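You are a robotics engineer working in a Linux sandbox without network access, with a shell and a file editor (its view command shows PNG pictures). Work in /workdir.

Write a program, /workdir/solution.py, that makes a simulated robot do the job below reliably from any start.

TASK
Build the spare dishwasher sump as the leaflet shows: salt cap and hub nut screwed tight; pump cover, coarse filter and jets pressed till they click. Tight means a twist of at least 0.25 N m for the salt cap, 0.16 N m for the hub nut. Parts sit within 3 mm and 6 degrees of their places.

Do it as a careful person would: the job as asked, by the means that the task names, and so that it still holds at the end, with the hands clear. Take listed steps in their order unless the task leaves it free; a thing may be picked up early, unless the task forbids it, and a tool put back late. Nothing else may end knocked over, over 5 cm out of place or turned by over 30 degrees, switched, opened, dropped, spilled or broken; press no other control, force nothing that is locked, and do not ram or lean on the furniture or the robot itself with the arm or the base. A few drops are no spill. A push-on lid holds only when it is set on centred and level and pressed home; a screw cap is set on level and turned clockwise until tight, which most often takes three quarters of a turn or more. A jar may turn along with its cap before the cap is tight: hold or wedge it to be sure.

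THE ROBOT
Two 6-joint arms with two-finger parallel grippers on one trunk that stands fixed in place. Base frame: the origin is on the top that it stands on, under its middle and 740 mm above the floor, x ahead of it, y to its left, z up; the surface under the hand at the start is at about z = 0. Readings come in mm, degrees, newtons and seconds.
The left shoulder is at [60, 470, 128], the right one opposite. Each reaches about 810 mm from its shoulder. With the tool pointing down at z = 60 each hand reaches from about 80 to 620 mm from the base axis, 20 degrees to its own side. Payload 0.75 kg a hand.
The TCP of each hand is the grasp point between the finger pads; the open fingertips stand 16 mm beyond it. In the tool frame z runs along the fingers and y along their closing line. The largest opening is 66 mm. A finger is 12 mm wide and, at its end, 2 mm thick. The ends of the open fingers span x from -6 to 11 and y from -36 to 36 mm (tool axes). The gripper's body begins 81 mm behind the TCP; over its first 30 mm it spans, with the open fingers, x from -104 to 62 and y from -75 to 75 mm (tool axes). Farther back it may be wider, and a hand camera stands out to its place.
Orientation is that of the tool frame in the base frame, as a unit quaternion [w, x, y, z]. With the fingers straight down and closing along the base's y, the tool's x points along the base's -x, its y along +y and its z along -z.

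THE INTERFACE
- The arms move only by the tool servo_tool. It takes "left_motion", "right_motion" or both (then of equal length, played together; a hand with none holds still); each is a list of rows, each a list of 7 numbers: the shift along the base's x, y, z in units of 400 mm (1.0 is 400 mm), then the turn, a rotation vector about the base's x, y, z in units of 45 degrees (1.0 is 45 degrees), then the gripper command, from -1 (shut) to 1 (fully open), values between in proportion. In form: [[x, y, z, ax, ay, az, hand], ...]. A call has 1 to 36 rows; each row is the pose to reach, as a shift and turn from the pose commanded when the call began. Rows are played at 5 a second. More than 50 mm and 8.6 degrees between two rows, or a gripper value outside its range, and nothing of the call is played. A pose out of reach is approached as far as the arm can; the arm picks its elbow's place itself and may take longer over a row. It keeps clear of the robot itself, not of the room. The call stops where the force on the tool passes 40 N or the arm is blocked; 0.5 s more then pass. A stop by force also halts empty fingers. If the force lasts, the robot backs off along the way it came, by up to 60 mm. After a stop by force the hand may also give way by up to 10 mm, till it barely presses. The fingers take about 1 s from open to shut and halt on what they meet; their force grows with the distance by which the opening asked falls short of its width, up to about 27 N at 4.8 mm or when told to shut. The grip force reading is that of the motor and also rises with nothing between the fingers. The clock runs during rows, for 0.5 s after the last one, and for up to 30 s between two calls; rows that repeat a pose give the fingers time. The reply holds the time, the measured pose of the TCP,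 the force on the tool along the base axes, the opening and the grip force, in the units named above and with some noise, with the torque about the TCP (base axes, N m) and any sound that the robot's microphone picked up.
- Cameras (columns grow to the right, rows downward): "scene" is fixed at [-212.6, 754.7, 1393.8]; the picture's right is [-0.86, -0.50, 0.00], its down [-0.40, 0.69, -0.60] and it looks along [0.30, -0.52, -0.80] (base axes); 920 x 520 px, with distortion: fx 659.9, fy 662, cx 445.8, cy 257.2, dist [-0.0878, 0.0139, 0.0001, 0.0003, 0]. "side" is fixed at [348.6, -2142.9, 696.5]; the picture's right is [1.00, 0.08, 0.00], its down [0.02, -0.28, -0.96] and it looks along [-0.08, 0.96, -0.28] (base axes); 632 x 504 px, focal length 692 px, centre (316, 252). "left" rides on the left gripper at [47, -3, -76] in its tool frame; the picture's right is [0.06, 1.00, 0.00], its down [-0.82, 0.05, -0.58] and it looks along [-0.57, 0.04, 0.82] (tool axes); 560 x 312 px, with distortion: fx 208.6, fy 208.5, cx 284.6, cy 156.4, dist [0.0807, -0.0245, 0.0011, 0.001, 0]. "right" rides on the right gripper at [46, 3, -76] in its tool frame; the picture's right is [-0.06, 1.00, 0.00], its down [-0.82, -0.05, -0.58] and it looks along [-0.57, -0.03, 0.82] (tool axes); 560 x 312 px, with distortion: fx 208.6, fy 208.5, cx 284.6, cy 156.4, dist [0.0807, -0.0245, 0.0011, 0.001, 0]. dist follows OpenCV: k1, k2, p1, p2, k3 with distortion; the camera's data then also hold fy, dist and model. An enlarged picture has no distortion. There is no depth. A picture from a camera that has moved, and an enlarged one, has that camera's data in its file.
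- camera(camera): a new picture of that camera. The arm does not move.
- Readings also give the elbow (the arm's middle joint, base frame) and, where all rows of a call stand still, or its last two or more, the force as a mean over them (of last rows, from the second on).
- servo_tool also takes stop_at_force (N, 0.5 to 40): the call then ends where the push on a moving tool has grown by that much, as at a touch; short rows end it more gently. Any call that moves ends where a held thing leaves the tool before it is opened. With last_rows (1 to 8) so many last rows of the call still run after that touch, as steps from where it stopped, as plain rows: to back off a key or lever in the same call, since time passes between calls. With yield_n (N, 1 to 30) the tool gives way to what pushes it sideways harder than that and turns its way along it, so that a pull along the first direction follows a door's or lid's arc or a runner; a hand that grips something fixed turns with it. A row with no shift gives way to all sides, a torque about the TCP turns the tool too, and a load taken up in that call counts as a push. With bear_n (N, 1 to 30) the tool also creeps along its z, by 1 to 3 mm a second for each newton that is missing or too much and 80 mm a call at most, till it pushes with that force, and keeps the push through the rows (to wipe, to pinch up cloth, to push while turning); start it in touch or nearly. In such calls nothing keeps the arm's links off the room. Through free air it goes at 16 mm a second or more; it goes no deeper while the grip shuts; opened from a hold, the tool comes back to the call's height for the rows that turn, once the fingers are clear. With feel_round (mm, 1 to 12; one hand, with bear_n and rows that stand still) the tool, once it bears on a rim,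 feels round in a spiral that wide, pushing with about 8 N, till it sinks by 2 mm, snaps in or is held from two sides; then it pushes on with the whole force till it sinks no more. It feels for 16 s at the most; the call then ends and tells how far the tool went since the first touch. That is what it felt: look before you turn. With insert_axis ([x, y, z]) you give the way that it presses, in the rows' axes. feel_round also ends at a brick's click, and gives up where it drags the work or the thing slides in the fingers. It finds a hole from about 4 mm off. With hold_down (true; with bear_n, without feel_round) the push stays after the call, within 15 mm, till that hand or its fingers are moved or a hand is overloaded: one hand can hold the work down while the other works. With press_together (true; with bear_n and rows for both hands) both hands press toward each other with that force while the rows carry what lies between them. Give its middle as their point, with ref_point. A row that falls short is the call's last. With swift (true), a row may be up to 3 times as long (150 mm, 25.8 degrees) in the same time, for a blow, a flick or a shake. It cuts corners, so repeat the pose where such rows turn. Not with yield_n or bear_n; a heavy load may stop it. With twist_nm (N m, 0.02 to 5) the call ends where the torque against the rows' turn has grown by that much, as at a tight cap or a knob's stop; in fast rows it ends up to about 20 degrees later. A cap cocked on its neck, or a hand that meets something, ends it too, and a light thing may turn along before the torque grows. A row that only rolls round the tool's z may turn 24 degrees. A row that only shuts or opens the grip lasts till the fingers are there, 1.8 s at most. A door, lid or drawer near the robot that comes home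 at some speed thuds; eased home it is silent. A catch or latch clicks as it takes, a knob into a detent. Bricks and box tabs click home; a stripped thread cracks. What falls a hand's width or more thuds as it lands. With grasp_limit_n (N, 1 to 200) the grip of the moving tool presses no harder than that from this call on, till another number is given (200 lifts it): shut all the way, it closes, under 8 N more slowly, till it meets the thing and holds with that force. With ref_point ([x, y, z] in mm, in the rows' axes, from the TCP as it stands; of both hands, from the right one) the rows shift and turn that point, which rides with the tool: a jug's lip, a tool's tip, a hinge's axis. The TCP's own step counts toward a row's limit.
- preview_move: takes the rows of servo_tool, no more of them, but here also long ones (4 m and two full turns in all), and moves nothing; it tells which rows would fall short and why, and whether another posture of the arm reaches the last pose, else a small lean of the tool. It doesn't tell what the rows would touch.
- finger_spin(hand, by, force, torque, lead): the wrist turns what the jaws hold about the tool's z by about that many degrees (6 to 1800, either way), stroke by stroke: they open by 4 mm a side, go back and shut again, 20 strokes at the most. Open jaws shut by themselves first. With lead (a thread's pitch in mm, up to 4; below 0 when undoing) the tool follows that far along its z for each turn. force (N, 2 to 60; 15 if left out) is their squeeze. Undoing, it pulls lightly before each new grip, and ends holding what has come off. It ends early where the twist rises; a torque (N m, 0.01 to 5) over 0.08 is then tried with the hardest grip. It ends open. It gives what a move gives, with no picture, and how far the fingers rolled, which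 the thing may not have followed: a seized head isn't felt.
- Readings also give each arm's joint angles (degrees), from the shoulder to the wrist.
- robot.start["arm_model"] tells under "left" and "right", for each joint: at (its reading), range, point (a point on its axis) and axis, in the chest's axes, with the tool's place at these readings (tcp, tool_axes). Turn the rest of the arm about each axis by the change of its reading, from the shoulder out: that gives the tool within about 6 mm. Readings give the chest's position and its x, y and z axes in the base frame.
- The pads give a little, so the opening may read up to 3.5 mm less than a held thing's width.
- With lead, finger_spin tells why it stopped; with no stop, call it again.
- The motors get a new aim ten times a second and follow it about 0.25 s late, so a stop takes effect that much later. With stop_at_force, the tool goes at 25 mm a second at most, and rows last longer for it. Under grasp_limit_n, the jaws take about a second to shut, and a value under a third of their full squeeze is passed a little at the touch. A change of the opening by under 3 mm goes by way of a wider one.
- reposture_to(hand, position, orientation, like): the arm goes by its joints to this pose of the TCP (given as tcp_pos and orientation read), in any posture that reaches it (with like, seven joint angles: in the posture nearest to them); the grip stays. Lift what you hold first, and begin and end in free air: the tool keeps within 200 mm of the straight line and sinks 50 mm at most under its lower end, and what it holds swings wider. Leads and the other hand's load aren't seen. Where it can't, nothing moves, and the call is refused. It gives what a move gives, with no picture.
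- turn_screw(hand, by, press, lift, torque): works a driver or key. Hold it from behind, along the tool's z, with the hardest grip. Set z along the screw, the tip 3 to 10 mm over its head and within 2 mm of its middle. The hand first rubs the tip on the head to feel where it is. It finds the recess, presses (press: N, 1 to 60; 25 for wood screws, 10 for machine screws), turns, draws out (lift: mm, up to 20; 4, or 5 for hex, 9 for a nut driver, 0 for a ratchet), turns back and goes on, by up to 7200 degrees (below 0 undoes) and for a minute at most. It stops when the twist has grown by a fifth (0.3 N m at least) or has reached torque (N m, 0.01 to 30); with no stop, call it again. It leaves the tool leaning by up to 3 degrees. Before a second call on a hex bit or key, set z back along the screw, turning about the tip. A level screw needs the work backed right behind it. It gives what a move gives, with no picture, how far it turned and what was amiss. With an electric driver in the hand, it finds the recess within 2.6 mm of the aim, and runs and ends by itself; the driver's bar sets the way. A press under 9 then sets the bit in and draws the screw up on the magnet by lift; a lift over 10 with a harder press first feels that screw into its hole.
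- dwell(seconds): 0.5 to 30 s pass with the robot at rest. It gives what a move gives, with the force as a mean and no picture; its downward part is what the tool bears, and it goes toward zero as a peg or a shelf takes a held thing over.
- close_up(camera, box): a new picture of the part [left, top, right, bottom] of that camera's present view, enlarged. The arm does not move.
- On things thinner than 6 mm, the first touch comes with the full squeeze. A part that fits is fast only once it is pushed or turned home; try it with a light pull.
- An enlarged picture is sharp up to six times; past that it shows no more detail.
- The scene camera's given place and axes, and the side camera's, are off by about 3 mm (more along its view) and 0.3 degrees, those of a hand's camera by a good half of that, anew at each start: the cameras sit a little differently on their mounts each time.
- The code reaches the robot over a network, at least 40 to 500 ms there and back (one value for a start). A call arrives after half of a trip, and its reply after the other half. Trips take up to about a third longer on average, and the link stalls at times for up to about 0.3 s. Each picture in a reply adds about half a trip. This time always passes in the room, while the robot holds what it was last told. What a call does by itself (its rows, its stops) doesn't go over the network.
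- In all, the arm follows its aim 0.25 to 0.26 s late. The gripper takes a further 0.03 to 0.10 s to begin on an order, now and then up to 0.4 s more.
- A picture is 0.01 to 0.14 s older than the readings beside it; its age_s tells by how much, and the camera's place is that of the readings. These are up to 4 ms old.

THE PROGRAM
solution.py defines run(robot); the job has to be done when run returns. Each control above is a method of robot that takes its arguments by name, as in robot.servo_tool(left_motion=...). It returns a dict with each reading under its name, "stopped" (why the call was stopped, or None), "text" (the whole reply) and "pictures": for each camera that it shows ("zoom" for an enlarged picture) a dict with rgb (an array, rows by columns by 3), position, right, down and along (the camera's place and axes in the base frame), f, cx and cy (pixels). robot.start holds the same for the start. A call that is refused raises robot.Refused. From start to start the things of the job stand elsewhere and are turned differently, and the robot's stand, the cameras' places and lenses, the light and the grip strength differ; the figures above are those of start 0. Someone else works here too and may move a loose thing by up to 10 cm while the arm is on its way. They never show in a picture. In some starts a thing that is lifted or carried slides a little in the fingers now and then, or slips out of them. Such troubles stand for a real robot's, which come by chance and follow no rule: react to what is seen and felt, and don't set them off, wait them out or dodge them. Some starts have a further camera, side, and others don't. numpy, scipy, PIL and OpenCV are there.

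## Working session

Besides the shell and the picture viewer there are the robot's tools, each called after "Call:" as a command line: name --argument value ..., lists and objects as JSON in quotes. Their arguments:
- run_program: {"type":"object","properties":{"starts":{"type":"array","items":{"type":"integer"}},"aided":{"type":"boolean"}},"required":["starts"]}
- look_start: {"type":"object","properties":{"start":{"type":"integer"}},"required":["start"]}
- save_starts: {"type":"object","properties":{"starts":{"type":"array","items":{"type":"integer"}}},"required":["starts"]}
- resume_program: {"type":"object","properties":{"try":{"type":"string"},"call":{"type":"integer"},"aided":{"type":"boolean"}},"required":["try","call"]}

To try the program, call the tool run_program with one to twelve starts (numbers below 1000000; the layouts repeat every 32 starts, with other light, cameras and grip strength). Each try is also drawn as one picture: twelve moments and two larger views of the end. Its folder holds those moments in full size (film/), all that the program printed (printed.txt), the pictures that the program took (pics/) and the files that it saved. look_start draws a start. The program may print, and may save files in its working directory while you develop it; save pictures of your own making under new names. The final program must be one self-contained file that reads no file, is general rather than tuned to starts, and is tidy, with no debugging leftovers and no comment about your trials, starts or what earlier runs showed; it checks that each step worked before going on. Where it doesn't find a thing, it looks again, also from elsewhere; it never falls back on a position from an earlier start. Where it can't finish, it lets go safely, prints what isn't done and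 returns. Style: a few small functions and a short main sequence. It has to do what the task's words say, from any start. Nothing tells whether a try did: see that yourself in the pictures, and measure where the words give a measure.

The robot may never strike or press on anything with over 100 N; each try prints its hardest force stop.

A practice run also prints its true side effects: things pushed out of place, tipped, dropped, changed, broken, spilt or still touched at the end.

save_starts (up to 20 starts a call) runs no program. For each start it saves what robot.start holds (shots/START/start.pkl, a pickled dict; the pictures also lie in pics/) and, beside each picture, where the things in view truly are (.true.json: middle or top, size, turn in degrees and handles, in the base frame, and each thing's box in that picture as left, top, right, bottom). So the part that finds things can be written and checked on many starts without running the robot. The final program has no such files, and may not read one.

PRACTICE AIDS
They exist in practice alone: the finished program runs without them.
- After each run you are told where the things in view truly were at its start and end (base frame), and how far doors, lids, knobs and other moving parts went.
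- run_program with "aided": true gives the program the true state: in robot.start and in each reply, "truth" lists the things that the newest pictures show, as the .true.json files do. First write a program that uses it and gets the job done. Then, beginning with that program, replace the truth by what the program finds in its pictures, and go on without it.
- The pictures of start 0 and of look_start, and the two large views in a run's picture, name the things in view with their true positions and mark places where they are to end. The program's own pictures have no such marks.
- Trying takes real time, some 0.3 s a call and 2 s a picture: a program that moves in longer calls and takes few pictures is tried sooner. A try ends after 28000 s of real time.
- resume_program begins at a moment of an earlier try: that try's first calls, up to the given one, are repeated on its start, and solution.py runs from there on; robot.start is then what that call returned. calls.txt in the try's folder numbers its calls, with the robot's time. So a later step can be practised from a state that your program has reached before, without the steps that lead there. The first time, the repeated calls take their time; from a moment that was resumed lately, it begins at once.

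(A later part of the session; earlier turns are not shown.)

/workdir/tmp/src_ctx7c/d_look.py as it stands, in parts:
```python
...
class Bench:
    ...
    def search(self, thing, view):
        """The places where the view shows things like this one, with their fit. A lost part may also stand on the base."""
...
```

```bash
cd /workdir && cat src/a_vision.py src/b_models.py
```

```text
"""Builds the spare dishwasher sump as its leaflet shows. Lengths are in mm, angles in degrees."""
import contextlib
import functools
import itertools
import typing

import cv2
import numpy as np
from numpy.linalg import inv, norm
from scipy.spatial import ConvexHull
from scipy.spatial.transform import Rotation


class Trouble(Exception):
    """A step that could not be done."""


# ---------------------------------------------------------------- poses and shapes

def pose(x=0, y=0, z=0, rx=0, ry=0, rz=0):
    """The 4 x 4 pose of a shift and a rotation vector."""
    matrix = np.eye(4)
    matrix[:3, :3] = cv2.Rodrigues(np.radians([rx, ry, rz]))[0]
    matrix[:3, 3] = x, y, z
    return matrix


def between(a, b):
    """The shift and the rotation vector that take pose a to pose b."""
    return np.r_[b[:3, 3] - a[:3, 3], Rotation.from_matrix(b[:3, :3] @ a[:3, :3].T).as_rotvec(degrees=True)]


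def carry(poses, points):
    """The points as moved by one pose, or by each of several."""
    return points @ np.swapaxes(poses[..., :3, :3], -1, -2) + poses[..., None, :3, 3]


def raised(place, height):
    return pose(0, 0, height) @ place


def downward(point, yaw, lean=0):
    """A tool pose with the fingers down; a lean tips them toward the side of the hand's camera."""
    return pose(*point, 0, 0, yaw) @ pose(ry=180 + lean)


def line(start, end, sign=0, count=12):
    """Edge samples as rows of point, direction and sign (1: darker to the left, -1: lighter, 0: either)."""
    start, end = np.array(start, float), np.array(end, float)
    points = np.linspace(start, end, 2 * count + 1)[1::2]
    return np.c_[points, np.tile((end - start) / norm(end - start), (count, 1)), np.full(count, sign)]


def circle(x, y, z, radius, sign=0):
    count = int(16 + 1.5 * radius)
    way = np.exp(2j * np.pi * np.arange(count) / count)
    return np.c_[x + radius * way.real, y + radius * way.imag, np.full(count, z),
                 -way.imag, way.real, np.zeros(count), np.full(count, sign)]


def border(corners, z, sign=0, count=12):
    return np.vstack([line((*a, z), (*b, z), sign, count) for a, b in zip(corners, corners[1:] + corners[:1])])


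def rectangle(x0, x1, y0, y1):
    return [(x1, y0), (x1, y1), (x0, y1), (x0, y0)]


def prism(corners, z0, z1):
    return [(x, y, z) for x, y in corners for z in (z0, z1)]


def around(point, deep, wide=None):
    """The corners of a patch of the table round a point."""
    return np.array(prism(rectangle(-deep, deep, -(wide or deep), wide or deep), 0, 30)) + point


class Shape:
    """Upright rings (bore, radius, bottom, top, x, y) and convex blocks, less holes (x, y, radius)."""

    def __init__(self, *rings, blocks=(), holes=(), edges=None):
        self.rings = [(*ring, 0, 0)[:6] for ring in rings]
        self.blocks = [np.unique(ConvexHull(block).equations.round(5), axis=0) for block in blocks]
        self.holes, self.edges = holes, edges
        corners = [p for block in blocks for p in block]
        corners += [(x + s * r, y + s * r, z) for _, r, *zs, x, y in self.rings for s in (-1, 1) for z in zs]
        self.low, self.high = np.min(corners, 0), np.max(corners, 0)
        self.cloud = np.vstack([np.linspace(a, b, 9) for block in blocks for a, b in itertools.combinations(block, 2)]
                               + [circle(x, y, z, r)[::2, :3] for _, r, *zs, x, y in self.rings for z in zs])

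    def gap(self, points):
        """About how far the points lie outside the shape (negative: inside)."""
        gaps = [(points @ planes[:, :3].T + planes[:, 3]).max(-1) for planes in self.blocks]
        for bore, radius, bottom, top, x, y in self.rings:
            out, z = np.hypot(points[..., 0] - x, points[..., 1] - y), points[..., 2]
            gaps.append(np.max([(bore or -radius) - out, out - radius, bottom - z, z - top], 0))
        return np.max([np.min(gaps, 0), *(r - np.hypot(points[..., 0] - x, points[..., 1] - y) for x, y, r in self.holes)], 0)

    def hides(self, points, eye, margin):
        """Which of the points lie behind the shape, seen from the eye."""
        way = (eye - points) / norm(eye - points, axis=1)[:, None]
        ends = (np.array([self.low - 2, self.high + 2])[:, None] - points) / (way + 1e-9)
        enter = np.maximum(ends.min(0).max(1), 0)
        leave = np.minimum(ends.max(0).min(1), norm(eye - points, axis=1) - 35)
        hit = leave > enter
        along = enter[hit, None] + (leave - enter)[hit, None] * np.linspace(0.05, 1, 50) ** 2
        hit[hit] = (self.gap(points[hit, None] + along[..., None] * way[hit, None]) < margin).any(1)
        return hit

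    def outline(self, eye):
        """The edge samples that can be seen from the eye."""
        rows = [self.edges(eye)] if self.edges else []
        for bore, radius, bottom, top, x, y in self.rings:
            rows += [circle(x, y, z, r) for r in (bore, radius) if r for z in (bottom, top - (0.6 if r == bore else 0.3))]
            sight = complex(eye[0] - x, eye[1] - y)
            for side in (1, -1) if abs(sight) > radius and top - bottom > 4 else ():
                rim = complex(x, y) + radius * np.exp(1j * (np.angle(sight) + side * np.arccos(radius / abs(sight))))
                rows.append(line((rim.real, rim.imag, bottom), (rim.real, rim.imag, top), 0, int(top - bottom) // 3))
        rows = np.vstack(rows)
        return rows[~self.hides(rows[:, :3] + [0, 0, 0.7], eye, -0.05)]


# ---------------------------------------------------------------- pictures

class View:
    """One picture with its camera. Pixels are complex numbers: column + 1j * row."""

    def __init__(self, picture):
        self.pose = np.eye(4)
        self.pose[:3] = np.c_[picture["right"], picture["down"], picture["along"], picture["position"]]
        self.focal = picture["f"], picture.get("fy", picture["f"])
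        self.centre = complex(picture["cx"] - 0.5, picture["cy"] - 0.5)
        self.lens = picture.get("dist", np.zeros(5))
        self.rgb = cv2.GaussianBlur(picture["rgb"].astype(np.float32), (0, 0), 0.7)

    def project(self, points):
        """The pixels of points that are given in the camera's frame."""
        k1, k2, p1, p2 = self.lens[:4]
        x, y = np.moveaxis(points[..., :2] / np.maximum(points[..., 2:], 1e-3), -1, 0)
        r = np.minimum(x * x + y * y, 3)
        gain = 1 + k1 * r + k2 * r * r + 2 * p1 * y + 2 * p2 * x
        return self.focal[0] * (x * gain + p2 * r) + 1j * self.focal[1] * (y * gain + p1 * r) + self.centre

    def shows(self, pixels):
        height, width = self.rgb.shape[:2]
        return (abs(pixels.real - width / 2) < width / 2 - 4) & (abs(pixels.imag - height / 2) < height / 2 - 4)

    def read(self, image, pixels):
        rows, columns = (np.clip(np.rint(p), 0, n - 1).astype(int) for p, n in zip((pixels.imag, pixels.real), image.shape))
        return image[rows, columns]

    def trace(self, outline, poses):
        """The pixels of edge samples, and the unit normals there."""
        pixels = self.project(carry(poses, outline[:, :3]))
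        step = self.project(carry(poses, outline[:, :3] + 0.1 * outline[:, 3:6])) - pixels
        return pixels, 1j * step / (abs(step) + 1e-12)

    def scorer(self, blur):
        """A function that rates, from -1 to 1, how well the picture's edges run along an outline at given poses."""
        dy, dx = np.gradient(cv2.GaussianBlur(self.rgb, (0, 0), blur), axis=(0, 1))
        slope, stripe, faint = (dx + 1j * dy).mean(2), ((dx + 1j * dy) ** 2).mean(2), 3 / blur
        slope, stripe = slope / (abs(slope) + faint), stripe / (abs(stripe) + faint ** 2)

        def score(outline, poses):
            pixels, normals = self.trace(outline, poses)
            sign = outline[:, 6]
            match = np.where(sign, sign * self.read(slope, pixels) / (normals + 1e-9),
                             self.read(stripe, pixels) * normals.conj() ** 2)
            return (match.real * self.shows(pixels)).mean(-1)
        return score

    def edges_near(self, pixels, normals, signs, reach):
        """How far along each normal the clearest edge lies, and whether there is one."""
        steps = np.arange(-np.ceil(reach) - 1, np.ceil(reach) + 1.1, 0.5)
        probes = (pixels[:, None] + normals[:, None] * steps).astype(np.complex64)
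        colours = cv2.remap(self.rgb, probes.real.copy(), probes.imag.copy(), cv2.INTER_LINEAR, None, cv2.BORDER_REPLICATE)
        change, steps = colours[:, 2:] - colours[:, :-2], steps[1:-1]
        strength = np.where(signs[:, None], signs[:, None] * change.mean(2), norm(change, axis=2) / 3 ** 0.5)
        best = np.clip((strength * np.exp(-(steps / reach) ** 2)).argmax(1), 1, len(steps) - 2)
        before, peak, after = (strength[np.arange(len(best)), best + k] for k in (-1, 0, 1))
        offset = steps[best] + 0.25 * np.clip((before - after) / (before - 2 * peak + after - 1e-9), -2, 2)
        return offset, np.clip(peak / 4 - 0.4, 0, 1) * (peak >= np.maximum(before, after) - 0.3) * self.shows(pixels)


def fit(view, outline_at, place, size):
    """Fits a shape to a picture.

    place(z) is the shape's pose in the camera's frame, where the unknowns z are normal with unit spread;
    outline_at(z) gives its visible edges. Returns z, the root of its covariance, and how well it fits (up to 1).
    """
    random = np.random.default_rng(0)
    z, outline = np.zeros(size), outline_at(np.zeros(size))
    scale = view.focal[0] / norm(place(z)[:3, 3])
    blur, slack = np.clip(0.7 * scale, 1.5, 5), max(1.5, 0.4 * scale)
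    if len(outline) < 12:
        return z, np.eye(size), 0
    score = view.scorer(blur)
    tries = np.vstack([z, random.normal(size=(500, size)) * random.uniform(0.2, 1.4, (500, 1))])
    for width in 0.4, 0.25, 0.15, 0.1, 0.06, 0:
        scores = score(outline, np.array([place(t) for t in tries])) - 0.002 * (tries ** 2).sum(1)
        best = tries[np.argsort(-scores)[:12]]
        tries = np.vstack([best, best.repeat(15, 0) + width * random.normal(size=(180, size))])
    z = best[0]
    for reach in np.array([3.5, 2.5, 1.5, 1, 1]) * slack:
        outline = outline_at(z)
        if len(outline) < 12:
            return z, np.eye(size), 0
        pixels, normals = view.trace(outline, place(z))
        offset, found = view.edges_near(pixels, normals, outline[:, 6], reach)
        moved = view.project(carry(np.array([place(t) for t in z + 1e-3 * np.eye(size)]), outline[:, :3]))
        slopes = ((moved - pixels) * normals.conj()).real / 1e-3
        step = np.zeros(size)
        for _ in range(5):
            weight = found / (1 + ((offset - step @ slopes) / (0.4 * reach)) ** 2) / (0.5 * slack) ** 2
            spread = inv(np.eye(size) + (slopes * weight) @ slopes.T)
            step = spread @ ((slopes * weight) @ offset - z)
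        z = z + step
    return z, np.linalg.cholesky(spread), view.scorer(0.6 * slack)(outline, place(z))


class Camera:
    """A camera of the robot. Its views carry the best known pose."""

    def __init__(self, robot, name):
        self.robot, self.name, self.whole = robot, name, View(robot.start["pictures"][name])

    def eye(self):
        return self.whole.pose

    def shoot(self, points=None):
        """A new picture: the whole one, or the part that holds the given points, enlarged."""
        if points is None:
            return View(self.robot.camera(camera=self.name)["pictures"][self.name])
        pixels = self.whole.project(carry(inv(self.eye()), points))
        size = np.array(self.whole.rgb.shape[1::-1])
        corners = np.clip(np.c_[pixels.real, pixels.imag], 0, size)
        half = size * np.clip((np.ptp(corners, axis=0) / size).max(), 1 / 6, 0.95) / 2
        middle = np.clip((corners.min(0) + corners.max(0)) / 2, half, size - half)
        box = np.r_[middle - half, middle + half].tolist()
        return View(self.robot.close_up(camera=self.name, box=box)["pictures"]["zoom"])


# ---------------------------------------------------------------- the parts

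PUMP, FILTER, NECK = (-46, -75), (-20, 85), (44, -95)      # on the base, from its spindle
MIDDLE = 300, -100, 0                                       # of the table
PEGS = -120, -85, -50, 50, 85, 120                          # along the spray arm
BLADE = [(11, -135), (17, 0), (11, 135), (-11, 135), (-17, 0), (-11, -135)]

# Colours, relative to the table's: the ranges of hue, saturation and value.
ANY = -99, 999
WHITE, GREY, DARK = (ANY, (0, 0.28), (0.95, 9)), (ANY, (0, 0.35), ANY), (ANY, (0, 0.35), (0, 0.82))
RED, ORANGE, YELLOW = ((-20, 10), (0.25, 1), ANY), ((8, 33), (0.35, 1), ANY), ((32, 60), (0.28, 1), ANY)
GREEN, BLUE = ((115, 175), (0.28, 1), ANY), ((198, 240), (0.35, 1), ANY)


def deck_edges(eye):
    """The base's dark rim, its two wells and its label."""
    outer = border(rectangle(-85, 85, -145, 145), 42, 1, 24)
    foot, top = (border(rectangle(-79, 79, -139, 139), z, -1, 24) for z in (40, 42))
    far = [np.cross(rows[:, 3:6], eye - rows[:, :3])[:, 2] > 0 for rows in (outer, foot)]
    return np.vstack([outer[far[0]], foot[far[1]], top[~far[1]], circle(*PUMP, 40, 21.5, 1),
                      circle(*FILTER, 40, 26.8, 1), border(rectangle(44, 70, 45, 105), 40, -1, 6)])


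class Hold(typing.NamedTuple):
    """A place to grip a part: its width, the fingertips' height, how far along the part it lies, and the jaws' turn."""
    width: float
    height: float
    along: float = 0
    turn: float = 0


class Thing:
    """A part. It lies on the table or rides on a carrier: the base, the spray arm or a hand.

    Its colour shows on the circle face (radius, height). Of its holds, the first is the usual one.
    """

    def __init__(self, name, shape, colour=None, face=(1, 0), *holds, twist=0, place=None):
        self.name, self.shape, self.colour, self.twist = name, shape, colour, twist
        self.holds = [Hold(*hold) for hold in holds]
        self.hold = self.holds[0] if holds else None
        self.face = circle(0, 0, face[1], face[0])[::3, :3]
        self.round = not shape.blocks
        self.carrier, self.local, self.fitted = None, place, not holds
        self.sureness, self.misses, self.last = 0, [], None

    @property
    def pose(self):
        return self.carrier.pose @ self.local if self.carrier else self.local

    def put(self, place, carrier=None):
        self.carrier, self.local = carrier, inv(carrier.pose) @ place if carrier else place


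def kit():
    """The base and its parts, the large ones first."""
    base = Shape((0, 15, 40, 81.8), (0, 7, 40, 118.8), (0, 5, 40, 131.8), (18, 22.3, 40, 61.8, *NECK), edges=deck_edges,
                 blocks=[prism(rectangle(-85, 85, -145, 145), 0, 40)], holes=[(*PUMP, 21.5), (*FILTER, 26.8)])
    spray = Shape((8, 22, 0, 17), *[(0, 4, 14, 24, 0, y) for y in PEGS], blocks=[prism(BLADE, 0, 14)],
                  edges=lambda eye: np.vstack([border(BLADE, z) for z in (0, 14)]))
    jet = Shape((1.4, 8, 0, 16))
    return [
        Thing("base", base, DARK, (11, 70)),
        Thing("spray arm", spray, GREY, (15, 17), (44, 4, 0, 90), (8, 16, 50)),
        Thing("flat sieve", Shape((27, 52, 0, 1.5), (27, 30, 0, 16)), GREY, (42, 1.5), (60, 5)),
        Thing("salt cap", Shape((0, 28, 0, 18.7), (0, 26.4, 0, 20.3)), GREEN, (16, 20), (56, 6), twist=0.25),
        Thing("salt seal", Shape((22.8, 28, 0, 8)), RED, (25.5, 7), (56, 2)),
        Thing("pump cover", Shape((0, 20.5, 0, 8), (0, 25, 8, 11.2), (0, 11, 11, 25.6), (0, 9.2, 11, 27.3)), YELLOW, (18, 11), (22, 14)),
        Thing("fine filter", Shape((22.3, 26, 3, 50), (0, 26, 0, 3.6)), WHITE, (24, 49), (52, 36)),
        Thing("coarse filter", Shape((0, 21.5, 0, 46), (16, 26, 46, 49), (16, 20, 49, 64)), DARK, (18, 60), (40, 55)),
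        Thing("pump impeller", Shape((3.5, 18, 0, 2), (3.5, 7.5, 0, 28)), WHITE, (5.5, 28), (15, 19)),
        Thing("hub nut", Shape((0, 16, 0, 18.2), (0, 13.9, 0, 20.3)), DARK, (9, 20), (32, 6), twist=0.16),
        Thing("thrust ring", Shape((7.6, 16, 0, 9)), YELLOW, (12, 9), (32, 2)),
        Thing("hub washer", Shape((7.5, 14, 0, 8)), WHITE, (11, 8), (28, 2)),
        *[Thing("blue jet", jet, BLUE, (4.5, 15), (16, 5)) for _ in range(4)],
        *[Thing("orange jet", jet, ORANGE, (4.5, 15), (16, 5)) for _ in range(2)]]


def keep_out():
    """The zones that the hands stay out of: the robot's own stands, the leaflet and the neighbouring kit."""
    leaflet = [(x, y, z) for x, z in ((497, 0), (643, 260), (700, 0)) for y in (-305, 115)]
    zones = [Shape((0, 108, 0, 20, 60, y), (0, 80, 0, 300, 60, y)) for y in (-470, 470)]
    zones += [Shape((0, 55, 0, 700)), Shape(blocks=[leaflet]), Shape(blocks=[prism(rectangle(200, 285, 268, 340), 0, 105)]),
              Shape(blocks=[prism(rectangle(260, 460, 310, 700), 0, 150)])]
    return [Thing("zone", shape, place=np.eye(4)) for shape in zones]


HAND = Shape(blocks=[prism(rectangle(-20, 20, -80, 80), -105, -76), prism(rectangle(20, 64, -22, 22), -95, -68),
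                     prism(rectangle(-116, 40, -26, 26), -145, -95)])


@functools.cache
def fingers(gap):
    """The fingers, that far apart, in the tool frame."""
    blade = (16, -2.2, 8, 2), (-24, -9, 20, 16), (-76, -31, 32, 28)
    slide = (-49, -20, 28, 42), (-76, -31, 32, 46)
    return Shape(blocks=[[(x, side * (gap / 2 + y), z) for z, *xs, thick in sections for x in xs for y in (0, thick)]
                         for side in (-1, 1) for sections in (blade, slide)])


def finger_edges(gap):
    """The fingers' outline as the hand's camera sees it."""
    corners = (13.5, 6.1, -6.1), (8, 0.3, 15.9), (8, 0, 15.9), (-2.2, 0, 15.9), (-9, 0, -24.1)
    return np.vstack([line(*[(x, side * (gap / 2 + y), z) for x, y, z in corners[first:first + 2]], side, count)
                      for side in (-1, 1) for first, count in ((0, 10), (2, 8), (3, 16))])
```

```bash
cd /workdir && cat mk.py dev/rec.py dev/lib.py dev/steps.py dev/desc.py; ls runs | tail -40
```

```text
"""mk.py [test.py [run_dir call]] -> solution.py"""
import sys,glob,pickle,base64,zlib
core=''.join(open(f).read() for f in sorted(glob.glob('/workdir/src/[a-z]_*.py')))
if len(sys.argv)>1:
    res=None
    if len(sys.argv)>2:
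        D=pickle.load(open(glob.glob(f'/workdir/runs/{sys.argv[2]}*/log.pkl')[0],'rb')); n=int(sys.argv[3])
        st=next((l['before'] for l in D['log'] if l['n']==n+1),D['end'])
        res=base64.b64encode(zlib.compress(pickle.dumps((D['start'],st,n)))).decode()
    core+=open('/workdir/dev/rec.py').read()+f'\nRESUME={res!r}\n'+open(sys.argv[1]).read()
else:
    core=''.join(l for l in core.splitlines(True) if not l.lstrip().startswith('say('))
compile(core,'solution.py','exec'); open('/workdir/solution.py','w').write(core)


# ======== development harness (not part of the final program) ========
import pickle, base64, traceback, time, os, zlib
np.set_printoptions(suppress=True, linewidth=200, precision=2)
LOG=[]; DEV={'n':0,'bench':None,'k':0,'fits':[]}
def state_of(b):
    idx=lambda c: None if c is None else (b.things+b.arms).index(c)
    return dict(arms=[{k:getattr(a,k) for k in('error','doubt','opening','joints','gap','force','heard','twist')}|{'drags':a.drags[-8:]} for a in b.arms],
                things=[(t.local,idx(t.carrier),t.fitted) for t in b.things])
def restore(b,st):
    for a,d in zip(b.arms,st['arms']): a.__dict__.update(d)
    for t,(l,c,f) in zip(b.things,st['things']): t.local,t.carrier,t.fitted=l,None if c is None else (b.things+b.arms)[c],f
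class Rec:
    def __init__(s,robot): s.r=robot; s.start=robot.start; s.Refused=robot.Refused
    def __getattr__(s,name):
        def call(**kw):
            st=state_of(DEV['bench']) if DEV['bench'] else None
            rep=getattr(s.r,name)(**kw); DEV['n']+=1
            LOG.append(dict(t=time.time(),n=DEV['n'],name=name,kw=kw,before=st,stack=[f.name for f in traceback.extract_stack()[-8:-1]],r={k:v for k,v in rep.items() if k!='pictures'}))
            if rep.get('stopped'): say('STOPPED',rep['stopped'])
            return rep
        return call
TXT=[]
def say(*a): TXT.append('[%d] '%DEV['n']+' '.join(str(x) for x in a))
_fit=fit
def fit(view,outline_at,place,size):
    z,r,q=_fit(view,outline_at,place,size); who=traceback.extract_stack()[-3].name
    if who!='search':
        o=outline_at(z); DEV['k']+=1
        DEV['fits'].append(dict(n=DEV['n'],who=who,q=q,z=z,T=place(z),T0=place(0*z),count=len(o),cam=view.pose))
        if DEV.get('draw',True):
            im=cv2.resize(np.clip(view.rgb[...,::-1],0,255).astype(np.uint8),None,fx=1.5,fy=1.5,interpolation=cv2.INTER_CUBIC)
            if len(o):
                for p in (view.trace(o,place(z))[0]+.5+.5j)*1.5:
                    if abs(p)<1e4: cv2.circle(im,(int(p.real*16),int(p.imag*16)),14,(255,0,255),-1,cv2.LINE_AA,4)
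            cv2.putText(im,'%d %s q%.2f n%d'%(DEV['n'],who,q,len(o)),(5,20),0,.7,(0,255,255),2)
            cv2.imwrite('fit_%04d_%03d.jpg'%(DEV['n'],DEV['k']),im)
    return z,r,q
_run,_prepare,_persist,_Bench=run,prepare,persist,Bench
def prepare(b):
    if not b.arms[0].error.any(): _prepare(b)
def persist(b,action,step):
    if action is not install or not step.part.fitted: _persist(b,action,step)
def build(b):
    global Bench
    Bench=lambda r:b
    try: _run(b.robot)
    finally: Bench=_Bench
def run(robot):
    rec=Rec(robot); t0=time.process_time()
    if RESUME:
        start,st,DEV['n']=pickle.loads(zlib.decompress(base64.b64decode(RESUME)))
        for p in start['pictures'].values(): p['rgb']=np.zeros(p['rgb'],np.uint8)
        rec.start=start
    b=DEV['bench']=Bench(rec)
    if RESUME: restore(b,st)
    try: test(b)
    except Exception: e=traceback.format_exc(); say(e); print(e[-200:])
    st0={k:v for k,v in rec.start.items() if k!='pictures'}; st0['pictures']={k:{**p,'rgb':p['rgb'].shape} for k,p in rec.start['pictures'].items()}
    pickle.dump(dict(start=st0,log=LOG,fits=DEV['fits'],end=state_of(b),n=DEV['n']),open('log.pkl','wb')); open('say.txt','w').write('\n'.join(TXT)+'\n')
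    print('calls',DEV['n'],'cpu %.0f'%(time.process_time()-t0))
import sys,glob,pickle,json,time
sys.path.insert(0,'/workdir/dev')
for f in sorted(glob.glob('/workdir/src/[a-y]_*.py')): exec(compile(open(f).read(),f,'exec'))
np.set_printoptions(suppress=True,linewidth=200,precision=2)
def reading_pose(r,side):
    T=pose(*r[side+'_tcp_pos']); T[:3,:3]=Rotation.from_quat(np.roll(r[side+'_orientation'],-1)).as_matrix(); return T
def truth(s): return json.load(open(f'/workdir/shots/{s%32}/pics/000_scene.true.json'))['things']
def base_truth(s):
    t=truth(s)[0]; return pose(*t['centre'][:2],0,0,0,t['yaw']+90)@pose(1,0,0)
def overlay(view,items,k=2,crop=None):
    im=cv2.resize(np.clip(view.rgb[...,::-1],0,255).astype(np.uint8),None,fx=k,fy=k,interpolation=cv2.INTER_CUBIC)
    for o,T in items:
        for p in (view.trace(o,T)[0]+.5+.5j)*k:
            if abs(p)<1e4: cv2.circle(im,(int(p.real*16),int(p.imag*16)),14,(255,0,255),-1,cv2.LINE_AA,4)
    return im
def sheet(ims,fn,cols=3):
    h,w=max(i.shape[0] for i in ims),max(i.shape[1] for i in ims)
    ims=[cv2.copyMakeBorder(i,0,h-i.shape[0],0,w-i.shape[1],0) for i in ims]; ims+=[ims[0]*0]*(-len(ims)%cols)
    cv2.imwrite(fn,np.vstack([np.hstack(ims[i:i+cols]) for i in range(0,len(ims),cols)]))
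class Run:
    """a logged run: pic(n) -> picture dict, bench(n) -> Bench in the state before call n"""
    def __init__(s,prefix):
        s.dir=sorted(glob.glob(f'/workdir/runs/{prefix}*'))[0]; s.D=pickle.load(open(s.dir+'/log.pkl','rb')); s.log={l['n']:l for l in s.D['log']}
        F=sorted((f for f in glob.glob(s.dir+'/pics/*.png') if not f.split('/')[-1].startswith('000_')),key=lambda f:int(f.split('/')[-1].split('_')[0]))
        N=[l['n'] for l in s.D['log'] if l['name'] in('camera','close_up')]
        s.files=dict(zip(N[::-1],F[::-1]))
    def pic(s,n):
        p=json.load(open(s.files[n][:-3]+'json')); p['rgb']=cv2.imread(s.files[n])[...,::-1]; return p
    def bench(s,n):
        st={**s.D['start'],'pictures':{k:{**p,'rgb':np.zeros(p['rgb'],np.uint8)} for k,p in s.D['start']['pictures'].items()}}
        b=Bench(type('R',(),dict(start=st))); S=s.log[n]['before'] if n in s.log else s.D['end']
        for a,d in zip(b.arms,S['arms']): a.__dict__.update(d)
        for t,(l,c,f) in zip(b.things,S['things']): t.local,t.carrier,t.fitted=l,None if c is None else (b.things+b.arms)[c-len(S['things'])-2 if c>=len(S['things']) else c],f
        return b
    def view(s,n,after=False):
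        b=s.bench(n+after); v=View(s.pic(n)); a=next((a for a in b.arms if a.name==s.log[n]['kw']['camera']),None)
        if a: a.joints=a.linkage.solve(v.pose@inv(a.mount),a.joints); v.pose=a.eye()
        return b,a,v
import sys; sys.path.insert(0,'/workdir/dev')
from lib import *
R=Run(sys.argv[1]); lo,hi=int(sys.argv[2]),int(sys.argv[3])
for n in range(lo,hi+1):
    l=R.log.get(n)
    if not l: continue
    extra=' | '.join(x for x in l['r']['text'].split('\n') if not x.startswith(('left_','right_','chest','clock','left joints','right joints','stops so far')))
    if l['name'] in('camera','close_up'): print(n,l['name'],l['stack'][-3:-1]); continue
    b=R.bench(n+1); side='left' if 'left_motion' in l['kw'] or l['kw'].get('hand')=='left' else 'right'; a=b.arms[side=='left']
    held=[t for t in b.things if t.carrier is a]; T=inv(b.base.pose)@(held[0].pose if held else a.pose)
    row=np.array(l['kw'].get(side+'_motion',[[0]*7])[-1])
    print(n,l['stack'][-3][:6],side[0],np.round(row[:3]*400,1),'P' if held else 'T',np.round(T[:3,3],1),np.round(np.degrees(T[:2,2]),1),'F',l['r'][side+'_force'],l['r'][side+'_finger_gap'],extra[:150])
"""desc.py PREFIX... : lateral error of inserts as they pass their lead"""
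import sys; sys.path.insert(0,'/workdir/dev')
from lib import *
import os,collections
out=[]
for pre in sys.argv[1:]:
  for d in sorted(glob.glob(f'/workdir/runs/{pre}*')):
    cache=d+'/desc.pkl'
    if not os.path.exists(cache):
        R=Run(os.path.basename(d)); b=R.bench(1); steps=leaflet(b); seqs=[]; cur=None
        def setb(n):
            S=R.log[n]['before'] if n in R.log else R.D['end']
            for a,dd in zip(b.arms,S['arms']): a.__dict__.update(dd)
            for t,(l,c,f) in zip(b.things,S['things']): t.local,t.carrier,t.fitted=l,None if c is None else (b.things+b.arms)[c],f
        for n in sorted(R.log):
            l=R.log[n]
            if 'insert' in l['stack'] and 'lower' in l['stack']:
                side='left' if 'left_motion' in l['kw'] else 'right'; a=b.arms[side=='left']
                setb(n); st=next(s for s in steps if s.part.carrier is a); loc=st.part.local; seat=st.seat
                e0=between(seat,a.pose@loc); P0=a.pose@loc; q0=a.joints.copy()
                setb(n+1); a.note(l['r']); P1=a.pose@loc
                if cur is None: cur=dict(run=os.path.basename(d),n=n,part=st.part.name,side=side,lead=st.lead,rows=[],out=((seat[:3,3]-a.shoulder)*[1,1,0])/norm((seat[:3,3]-a.shoulder)[:2])); seqs.append(cur)
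                row=np.array(l['kw'][side+'_motion'][-1])
                cur['rows'].append(np.r_[(P0-seat)[:3,3],(P1-seat)[:3,3],row[:3]*400,l['r'][side+'_force'],np.degrees(P1[:2,2]-seat[:2,2]),a.joints-q0])
            else: cur=None
        pickle.dump(seqs,open(cache,'wb'))
    out+=pickle.load(open(cache,'rb'))
if __name__=='__main__':
    D=collections.defaultdict(list)
    for s in out:
        r=np.array(s['rows'])
        if r[0,2]<s['lead']+4: continue
        k=np.argmax(r[:,5]<s['lead']-1) if (r[:,5]<s['lead']-1).any() else len(r)-1
        dith=int((r[:k+1,8]>-1.5).sum())
        D[s['part']].append((norm(r[k,3:5]),dith,k+1))
    for p,v in D.items():
        v=np.array(v); print('%-14s'%p,len(v),'err mean %.2f max %.1f  >1.3: %d'%(v[:,0].mean(),v[:,0].max(),(v[:,0]>1.3).sum()),'calls %.1f'%v[:,2].mean())
    v=np.vstack([np.array(x) for x in D.values()])
    for lo,hi in (0,0),(1,1),(2,3),(4,6),(7,99):
        m=(v[:,1]>=lo)&(v[:,1]<=hi)
        if m.any(): print('dither',lo,hi,m.sum(),'mean %.2f  p90 %.2f  >1.3: %.2f'%(v[m,0].mean(),np.percentile(v[m,0],90),(v[m,0]>1.3).mean()))
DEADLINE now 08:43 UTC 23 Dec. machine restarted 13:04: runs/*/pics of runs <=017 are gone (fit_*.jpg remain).
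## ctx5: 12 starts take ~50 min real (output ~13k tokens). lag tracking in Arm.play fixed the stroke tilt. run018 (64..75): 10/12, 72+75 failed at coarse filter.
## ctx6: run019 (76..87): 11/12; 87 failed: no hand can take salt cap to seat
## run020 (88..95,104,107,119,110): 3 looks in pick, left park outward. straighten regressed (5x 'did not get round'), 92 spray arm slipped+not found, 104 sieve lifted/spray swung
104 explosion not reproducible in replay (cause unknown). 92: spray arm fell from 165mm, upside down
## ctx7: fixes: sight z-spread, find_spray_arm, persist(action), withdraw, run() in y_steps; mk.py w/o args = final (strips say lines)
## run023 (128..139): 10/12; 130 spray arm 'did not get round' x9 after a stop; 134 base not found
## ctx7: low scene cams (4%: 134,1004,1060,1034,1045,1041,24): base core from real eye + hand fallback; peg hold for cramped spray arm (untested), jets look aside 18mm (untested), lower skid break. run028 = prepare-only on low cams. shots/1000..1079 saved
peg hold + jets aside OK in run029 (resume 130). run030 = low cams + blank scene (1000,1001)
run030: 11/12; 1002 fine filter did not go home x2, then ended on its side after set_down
020_start89
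020_start90
020_start91
020_start92
020_start93
020_start94
020_start95
021_start104
022_start119
023_start128
023_start129
023_start130
023_start131
023_start132
023_start133
023_start134
023_start135
023_start136
023_start137
023_start138
023_start139
028_start1004
028_start1034
028_start1041
028_start1045
028_start1060
028_start134
029_start130
030_start1000
030_start1001
030_start1002
030_start1003
030_start1004
030_start1005
030_start1006
030_start1007
030_start1008
030_start1034
030_start1045
030_start134
```

```bash
cd /workdir && python3 dev/desc.py 019 020 023 030; grep -h -A3 "RIM" runs/0{19,20,23,30}_*/say.txt | grep -E "RIM|seated" | cut -c1-130
```

```text
pump impeller  48 err mean 0.80 max 2.9  >1.3: 8 calls 7.9
pump cover     47 err mean 0.66 max 2.4  >1.3: 5 calls 7.7
fine filter    50 err mean 1.01 max 4.1  >1.3: 13 calls 6.3
flat sieve     47 err mean 0.96 max 2.3  >1.3: 12 calls 6.1
coarse filter  46 err mean 0.97 max 2.5  >1.3: 10 calls 5.5
salt seal      49 err mean 0.83 max 3.3  >1.3: 7 calls 7.9
salt cap       45 err mean 0.69 max 1.5  >1.3: 3 calls 7.8
thrust ring    45 err mean 0.73 max 2.0  >1.3: 3 calls 8.2
spray arm      43 err mean 0.62 max 1.6  >1.3: 2 calls 7.6
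hub washer     45 err mean 0.69 max 1.5  >1.3: 2 calls 7.6
hub nut        43 err mean 0.81 max 2.7  >1.3: 2 calls 6.7
orange jet     86 err mean 0.75 max 2.7  >1.3: 9 calls 6.1
blue jet       179 err mean 0.75 max 2.2  >1.3: 21 calls 6.6
dither 0 0 629 mean 0.76  p90 1.38  >1.3: 0.12
dither 1 1 42 mean 0.67  p90 1.04  >1.3: 0.10
dither 2 3 52 mean 0.93  p90 1.39  >1.3: 0.13
dither 4 6 33 mean 0.99  p90 1.66  >1.3: 0.24
dither 7 99 17 mean 0.82  p90 1.63  >1.3: 0.18
[92] RIM pump impeller [ 0.97  0.68 16.18 -0.16 -0.16  0.15] 7.99
[129] RIM pump cover [ 0.07  0.57  6.15  0.35 -0.17 -0.01] 5.390000000000001
[294] RIM salt seal [ 0.16  0.1  18.94  0.07 -0.18 -0.03] 6.290000000000001
[68] RIM pump impeller [ 2.63  2.33 17.56  0.57 -0.65 -0.06] 5.445
[115] RIM pump cover [-1.05  0.5   7.13  0.18  0.03  0.72] 7.790000000000001
[73] RIM pump impeller [ 2.17  2.11 17.08  0.36 -0.67  0.11] 7.199999999999999
[118] RIM pump cover [ 0.87  0.6   6.27  0.43 -0.43 -0.19] 5.095
[170] RIM fine filter [ 0.57 -0.78 29.55 -0.15 -0.1   0.06] 8.145
[68] RIM pump impeller [ 2.19  2.98 17.65  0.94 -0.72  0.21] 6.7
[151] RIM fine filter [-0.09  0.37 29.28 -0.03  0.09 -0.27] 6.445
[168] RIM pump impeller [ 2.39  2.98 16.75  0.44 -0.37 -0.04] 9.49
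[371] RIM salt seal [ 2.57  2.   20.59  0.32 -0.69  0.28] 4.590000000000001
[152] RIM fine filter [ 0.32 -2.07 29.03 -0.44 -0.19  0.06] 6.984999999999999
[283] RIM salt seal [ 0.54  0.26 19.05  0.3   0.09 -0.17] 5.645
[153] RIM fine filter [ 0.49 -0.77 29.43 -0.38 -0.23  0.01] 7.36
[111] RIM pump cover [ 0.52  0.5   5.63  0.1  -0.34  0.14] 8.434999999999999
[65] RIM pump impeller [ 0.54  0.44 15.58 -0.02 -0.15  0.13] 7.880000000000001
[233] RIM coarse filter [ 0.81 -0.08 44.67 -0.28 -0.03  0.24] 4.585
[175] RIM fine filter [ 0.26  0.1  29.61 -0.11 -0.05  0.01] 5.579999999999999
[190] RIM fine filter [-1.15 -0.41 29.38 -0.07  0.   -0.26] 5.095000000000001
[154] RIM fine filter [ 1.79 -1.55 29.04 -0.29 -0.42 -0.02] 6.550000000000001
[206] RIM flat sieve [ 0.76 -0.15 19.13 -0.35 -0.06  0.11] 6.6899999999999995
[289] RIM salt seal [ 0.05  0.66 18.95 -0.07 -0.19  0.32] 4.895
[109] RIM pump cover [ 2.    0.72  6.9   0.03 -0.26 -0.25] 6.844999999999999
[208] RIM flat sieve [ 0.15 -0.89 19.34 -0.33 -0.21  0.05] 10.809999999999999
[356] RIM fine filter [ 0.5  -0.12 29.29 -0.16 -0.28  0.02] 4.945
[149] RIM fine filter [ 1.34  0.3  29.43  0.01 -0.27  0.14] 5.9
[253] RIM coarse filter [ 0.69 -1.21 44.25 -0.47 -0.28  0.15] 8.07
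[120] RIM pump cover [ 0.26 -0.21  7.11  0.21 -0.22  0.11] 5.3999999999999995
[156] RIM fine filter [ 0.1  -0.57 28.31 -0.33 -0.01  0.31] 6.500000000000001
[109] RIM pump cover [ 1.79  1.48  6.48  0.4  -0.33  0.  ] 4.569999999999999
[67] RIM pump impeller [ 1.21  0.28 16.55  0.1  -0.32 -0.35] 7.580000000000001
[166] RIM fine filter [-0.8  -1.23 29.79 -0.4  -0.16 -0.26] 4.744999999999999
[171] RIM fine filter [-0.38 -0.3  29.98 -0.29  0.06 -0.1 ] 6.78
[72] RIM pump impeller [-0.79  0.07 15.52  0.03 -0.08 -0.05] 8.844999999999999
```

```bash
cd /workdir && grep -h "TROUBLE" runs/0{23,30}_*/say.txt | sed 's/^\[[0-9]*\] //' | sed 's/\[.*//' | sort | uniq -c | sort -rn; sed -n 1,60p runs/030_start1002/say.txt | cut -c1-170
```

```text
      9 TROUBLE the fingers did not get round the spray arm
      6 TROUBLE the fine filter was not found
      5 TROUBLE the pump impeller is not where it was
      3 TROUBLE the fine filter is not where it was
      3 TROUBLE the fine filter did not go home
      3 TROUBLE the coarse filter is not where it was
      2 TROUBLE the right hand was stopped on its way to 
      1 TROUBLE the salt cap is not where it was
      1 TROUBLE the right hand has no free way to 
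      1 TROUBLE the pump cover is not where it was
      1 TROUBLE the orange jet is not where it was
      1 TROUBLE the orange jet did not go home
      1 TROUBLE the left hand was stopped on its way to 
      1 TROUBLE the hub nut is not where it was
      1 TROUBLE the flat sieve did not go home
      1 TROUBLE the fingers did not get round the pump cover
      1 TROUBLE the blue jet is not where it was
[34] PLAN pump impeller 28.5 right 0
[38] look43 pump impeller [-0.38 -0.38  0.28  0.    0.    0.  ] 0.87
[41] look36 pump impeller [-0.19  0.12 -0.12  0.    0.    0.  ] 0.84
[51] look33 pump impeller [ 0.08  0.29 -0.22  0.    0.    0.  ] 0.73
[58] hold pump impeller 14.1 [-0.03 -0.16 -0.12 -0.06 -0.24 -0.01] [0.76, 0.77]
[72] seated pump impeller [ 0.61  0.55 -0.55  0.08  0.   -0.06] 10.0 
[77] check pump impeller [ 0.35  0.13 -0.63 -0.06  0.27  0.  ] 0.83  base [348.75 -73.8    3.94]
[77] PLAN pump cover 6.5 right 0
[81] look43 pump cover [-0.33 -0.25 -0.21  0.    0.    0.  ] 0.75
[84] look36 pump cover [-0.13 -0.16 -0.34  0.    0.    0.  ] 0.69
[95] look33 pump cover [-0.12  0.08 -0.07  0.    0.    0.  ] 0.7
[102] hold pump cover 20.3 [ 0.   -0.15 -0.1  -0.03  0.63 -0.01] [0.68, 0.69]
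[112] seated pump cover [0.25 0.43 0.2  0.09 0.18 0.22] 3.3 snap
[116] check pump cover [ 0.55  0.45 -0.78  0.28 -0.61  0.  ] 0.7 snap base [348.41 -74.17   4.03]
[116] PLAN fine filter 5.2 left 0
[122] look43 fine filter [-0.56  0.1  -0.1   0.    0.   -0.  ] 0.71
[125] look36 fine filter [-0.21  0.04 -0.06  0.    0.   -0.  ] 0.7
[136] look33 fine filter [-0.15 -0.27  0.12  0.    0.    0.  ] 0.63
[143] hold fine filter 50.3 [ 1.34 -0.01  0.13 -0.03  0.2  -0.  ] [0.72, 0.72]
[149] RIM fine filter [ 1.34  0.3  29.43  0.01 -0.27  0.14] 5.9
[150] STOPPED stopped in row 2 (left hand): it sank and bears again, or is held from two sides; the commanded pose is now the measured one
[150] felt [-3.    2.73 23.8  -1.04 -1.13  0.02] 0.5 , -170.0]
the left tool went since the first touch: [-5.2, 3.3, -5.6]
chest position: [0.0, -0.1, 128.0]
chest axes: [[1.0, 0.0, 0.0001], [0.0, 1.0, 0.0], [-0.0001, 0.0, 1.0]]
stopped in row 2 (left hand): it sank and bears again, or is held from two sides; the commanded pose is now the measured one
[150] HARDER fine filter [-3.    2.73 23.8  -1.04 -1.13  0.02] 0.5
[152] seated fine filter [-2.99  2.31 23.3  -1.94 -1.53 -0.06] 12.3 
[152] TROUBLE the fine filter did not go home
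[158] hold fine filter 50.4 [-13.28  -0.11   4.11   0.05 -10.84   0.01] [0.44, 0.58]
[165] HARDER fine filter [-0.49  0.87 21.71  0.3   0.18  0.12] 5.08
[166] seated fine filter [-0.2   0.5  21.83 -0.58 -0.26  0.15] 10.7 
[166] TROUBLE the fine filter did not go home
[171] hold fine filter 50.4 [ 7.18  0.44 -6.09 -0.51  2.27 -0.34] [0.55, 0.74]
[179] PLAN fine filter 5.1 left 0
[182] look43 fine filter [-5.56 -3.12  0.24  0.    0.    0.  ] 0.1
[182] TROUBLE the fine filter is not where it was
[244] TROUBLE the fine filter was not found
[304] PLAN fine filter 5.2 right 0
[308] look43 fine filter [-2.03  2.93  0.18  0.    0.    0.  ] 0.2
[308] TROUBLE the fine filter is not where it was
[348] TROUBLE the fine filter was not found
[387] TROUBLE the fine filter was not found
[428] TROUBLE the fine filter was not found
[467] TROUBLE the fine filter was not found
[509] TROUBLE the fine filter was not found
[509] GAVE UP the fine filter could not be put in its place
```

```bash
cd /workdir && for d in runs/0{19,20,23,30}_*; do grep -E "RIM|felt|HARDER|seated|TROUBLE|check " $d/say.txt | awk -v r=$(basename $d) '/RIM/{p=1; printf "%s ", r} p{print substr($0,1,100)} /check |TROUBLE/{p=0}' | grep -v "check " | sed 's/\[\([0-9]*\)\] //' | sed 's/  */ /g' | cut -c1-75 | tr '\n' '|' | sed 's/|0\([0-9][0-9]_\)/\n0\1/g'; echo; done | grep -v '^$' | python3 -c "
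import sys,re
for l in sys.stdin:
    parts=l.strip().split('|')
    out=[]
    for p in parts:
        m=re.search(r'\[ ?(-?[\d.]+) (-?[\d.]+) (-?[\d.]+)',p)
        if p.startswith('0'): out.append(p.split('[')[0].replace('RIM ','')+('(%s,%s,%s)'%m.groups()))
        elif m: out.append(p.split()[0]+'(%s,%s,%s)'%m.groups())
        elif p: out.append(p)
    print(' '.join(out))
"
```

```text
019_start76 pump impeller (0.97,0.68,16.18) felt(0.01,-0.22,-1.37) seated(0.01,-0.22,-1.37)
019_start76 pump cover (0.07,0.57,6.15) felt(-0.27,-0.57,-1.04) seated(-0.27,-0.57,-1.04)
019_start76 salt seal (0.16,0.1,18.94) felt(-0.57,-0.7,-1.61) seated(-0.57,-0.7,-1.61)
019_start77 pump impeller (2.63,2.33,17.56) felt(0.55,-1.87,6.68) HARDER(0.55,-1.87,6.68) seated(2.,1.25,-0.81)
019_start77 pump cover (-1.05,0.5,7.13) felt(0.44,-0.5,0.07) seated(0.44,-0.5,0.07)
019_start78 pump impeller (2.17,2.11,17.08) felt(-0.19,-2.11,5.72) HARDER(-0.19,-2.11,5.72) seated(0.43,0.48,-2.07)
019_start78 pump cover (0.87,0.6,6.27) felt(-0.21,0.13,-1.32) seated(-0.21,0.13,-1.32)
019_start79 fine filter (0.57,-0.78,29.55) felt(-0.91,-0.23,23.28) HARDER(-0.91,-0.23,23.28) seated(-0.48,-0.91,23.22) TROUBLE the fine filter did not go home
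019_start80 pump impeller (2.19,2.98,17.65) felt(0.38,0.88,-1.16) seated(0.38,0.88,-1.16)
019_start84 fine filter (-0.09,0.37,29.28) felt(-0.03,0.1,0.47) seated(-0.03,0.1,0.47)
019_start86 pump impeller (2.39,2.98,16.75) felt(-0.37,1.3,-1.1) seated(-0.37,1.3,-1.1)
019_start86 salt seal (2.57,2.,20.59) felt(0.63,0.18,8.62) HARDER(0.63,0.18,8.62) seated(0.01,0.63,2.52) TROUBLE the salt seal did not go home
020_start104 fine filter (0.32,-2.07,29.03) felt(-0.92,-3.13,0.35) seated(-0.92,-3.13,0.35)
020_start104 salt seal (0.54,0.26,19.05) felt(-2.98,-1.52,-1.63) seated(-2.98,-1.52,-1.63)
020_start89 fine filter (0.49,-0.77,29.43) felt(0.74,1.58,-0.36) seated(0.74,1.58,-0.36)
020_start90 pump cover (0.52,0.5,5.63) felt(-0.33,1.09,-0.66) seated(-0.33,1.09,-0.66)
023_start128 pump impeller (0.54,0.44,15.58) felt(0.08,0.65,-0.8) seated(0.08,0.65,-0.8)
023_start128 coarse filter (0.81,-0.08,44.67) felt(-0.87,1.82,-1.15) seated(-0.87,1.82,-1.15)
023_start129 fine filter (0.26,0.1,29.61) felt(5.43,-3.85,27.23) seated(5.43,-3.85,27.23) TROUBLE the fine filter did not go home
023_start129 fine filter (-1.15,-0.41,29.38) felt(1.01,4.3,15.22) HARDER(1.01,4.3,15.22) seated(0.36,-1.08,-0.1)
023_start130 fine filter (1.79,-1.55,29.04) felt(-4.98,-0.58,12.66) HARDER(-4.98,-0.58,12.66) seated(0.33,-3.81,-3.96)
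023_start130 flat sieve (0.76,-0.15,19.13) felt(1.16,0.19,-1.98) seated(1.16,0.19,-1.98)
023_start130 salt seal (0.05,0.66,18.95) felt(0.13,-0.05,-1.57) seated(0.13,-0.05,-1.57)
023_start131 pump cover (2.,0.72,6.9) felt(0.02,-0.13,-0.) seated(0.02,-0.13,-0.)
023_start136 flat sieve (0.15,-0.89,19.34) felt(2.24,-0.92,8.86) HARDER(2.24,-0.92,8.86) seated(2.31,-1.,8.38) TROUBLE the flat sieve did not go home
030_start1001 fine filter (0.5,-0.12,29.29) felt(-2.95,-2.31,-0.14) seated(-2.95,-2.31,-0.14)
030_start1002 fine filter (1.34,0.3,29.43) felt(-3.,2.73,23.8) HARDER(-3.,2.73,23.8) seated(-2.99,2.31,23.3) TROUBLE the fine filter did not go home
030_start1003 coarse filter (0.69,-1.21,44.25) felt(-1.19,0.92,-1.03) seated(-1.19,0.92,-1.03)
030_start1004 pump cover (0.26,-0.21,7.11) felt(0.49,1.95,3.72) HARDER(0.49,1.95,3.72) seated(0.66,1.93,-0.95)
030_start1005 fine filter (0.1,-0.57,28.31) felt(2.64,-2.24,-4.61) seated(2.64,-2.24,-4.61)
030_start1007 pump cover (1.79,1.48,6.48) felt(-0.35,0.65,-0.5) seated(-0.35,0.65,-0.5)
030_start1008 pump impeller (1.21,0.28,16.55) felt(0.88,-0.23,-0.53) seated(0.88,-0.23,-0.53)
030_start1034 fine filter (-0.8,-1.23,29.79) felt(2.23,-1.5,0.76) seated(2.23,-1.5,0.76)
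030_start1045 fine filter (-0.38,-0.3,29.98) felt(0.35,3.77,1.38) seated(0.35,3.77,1.38)
030_start134 pump impeller (-0.79,0.07,15.52) felt(-0.58,0.52,-1.27) seated(-0.58,0.52,-1.27)
```

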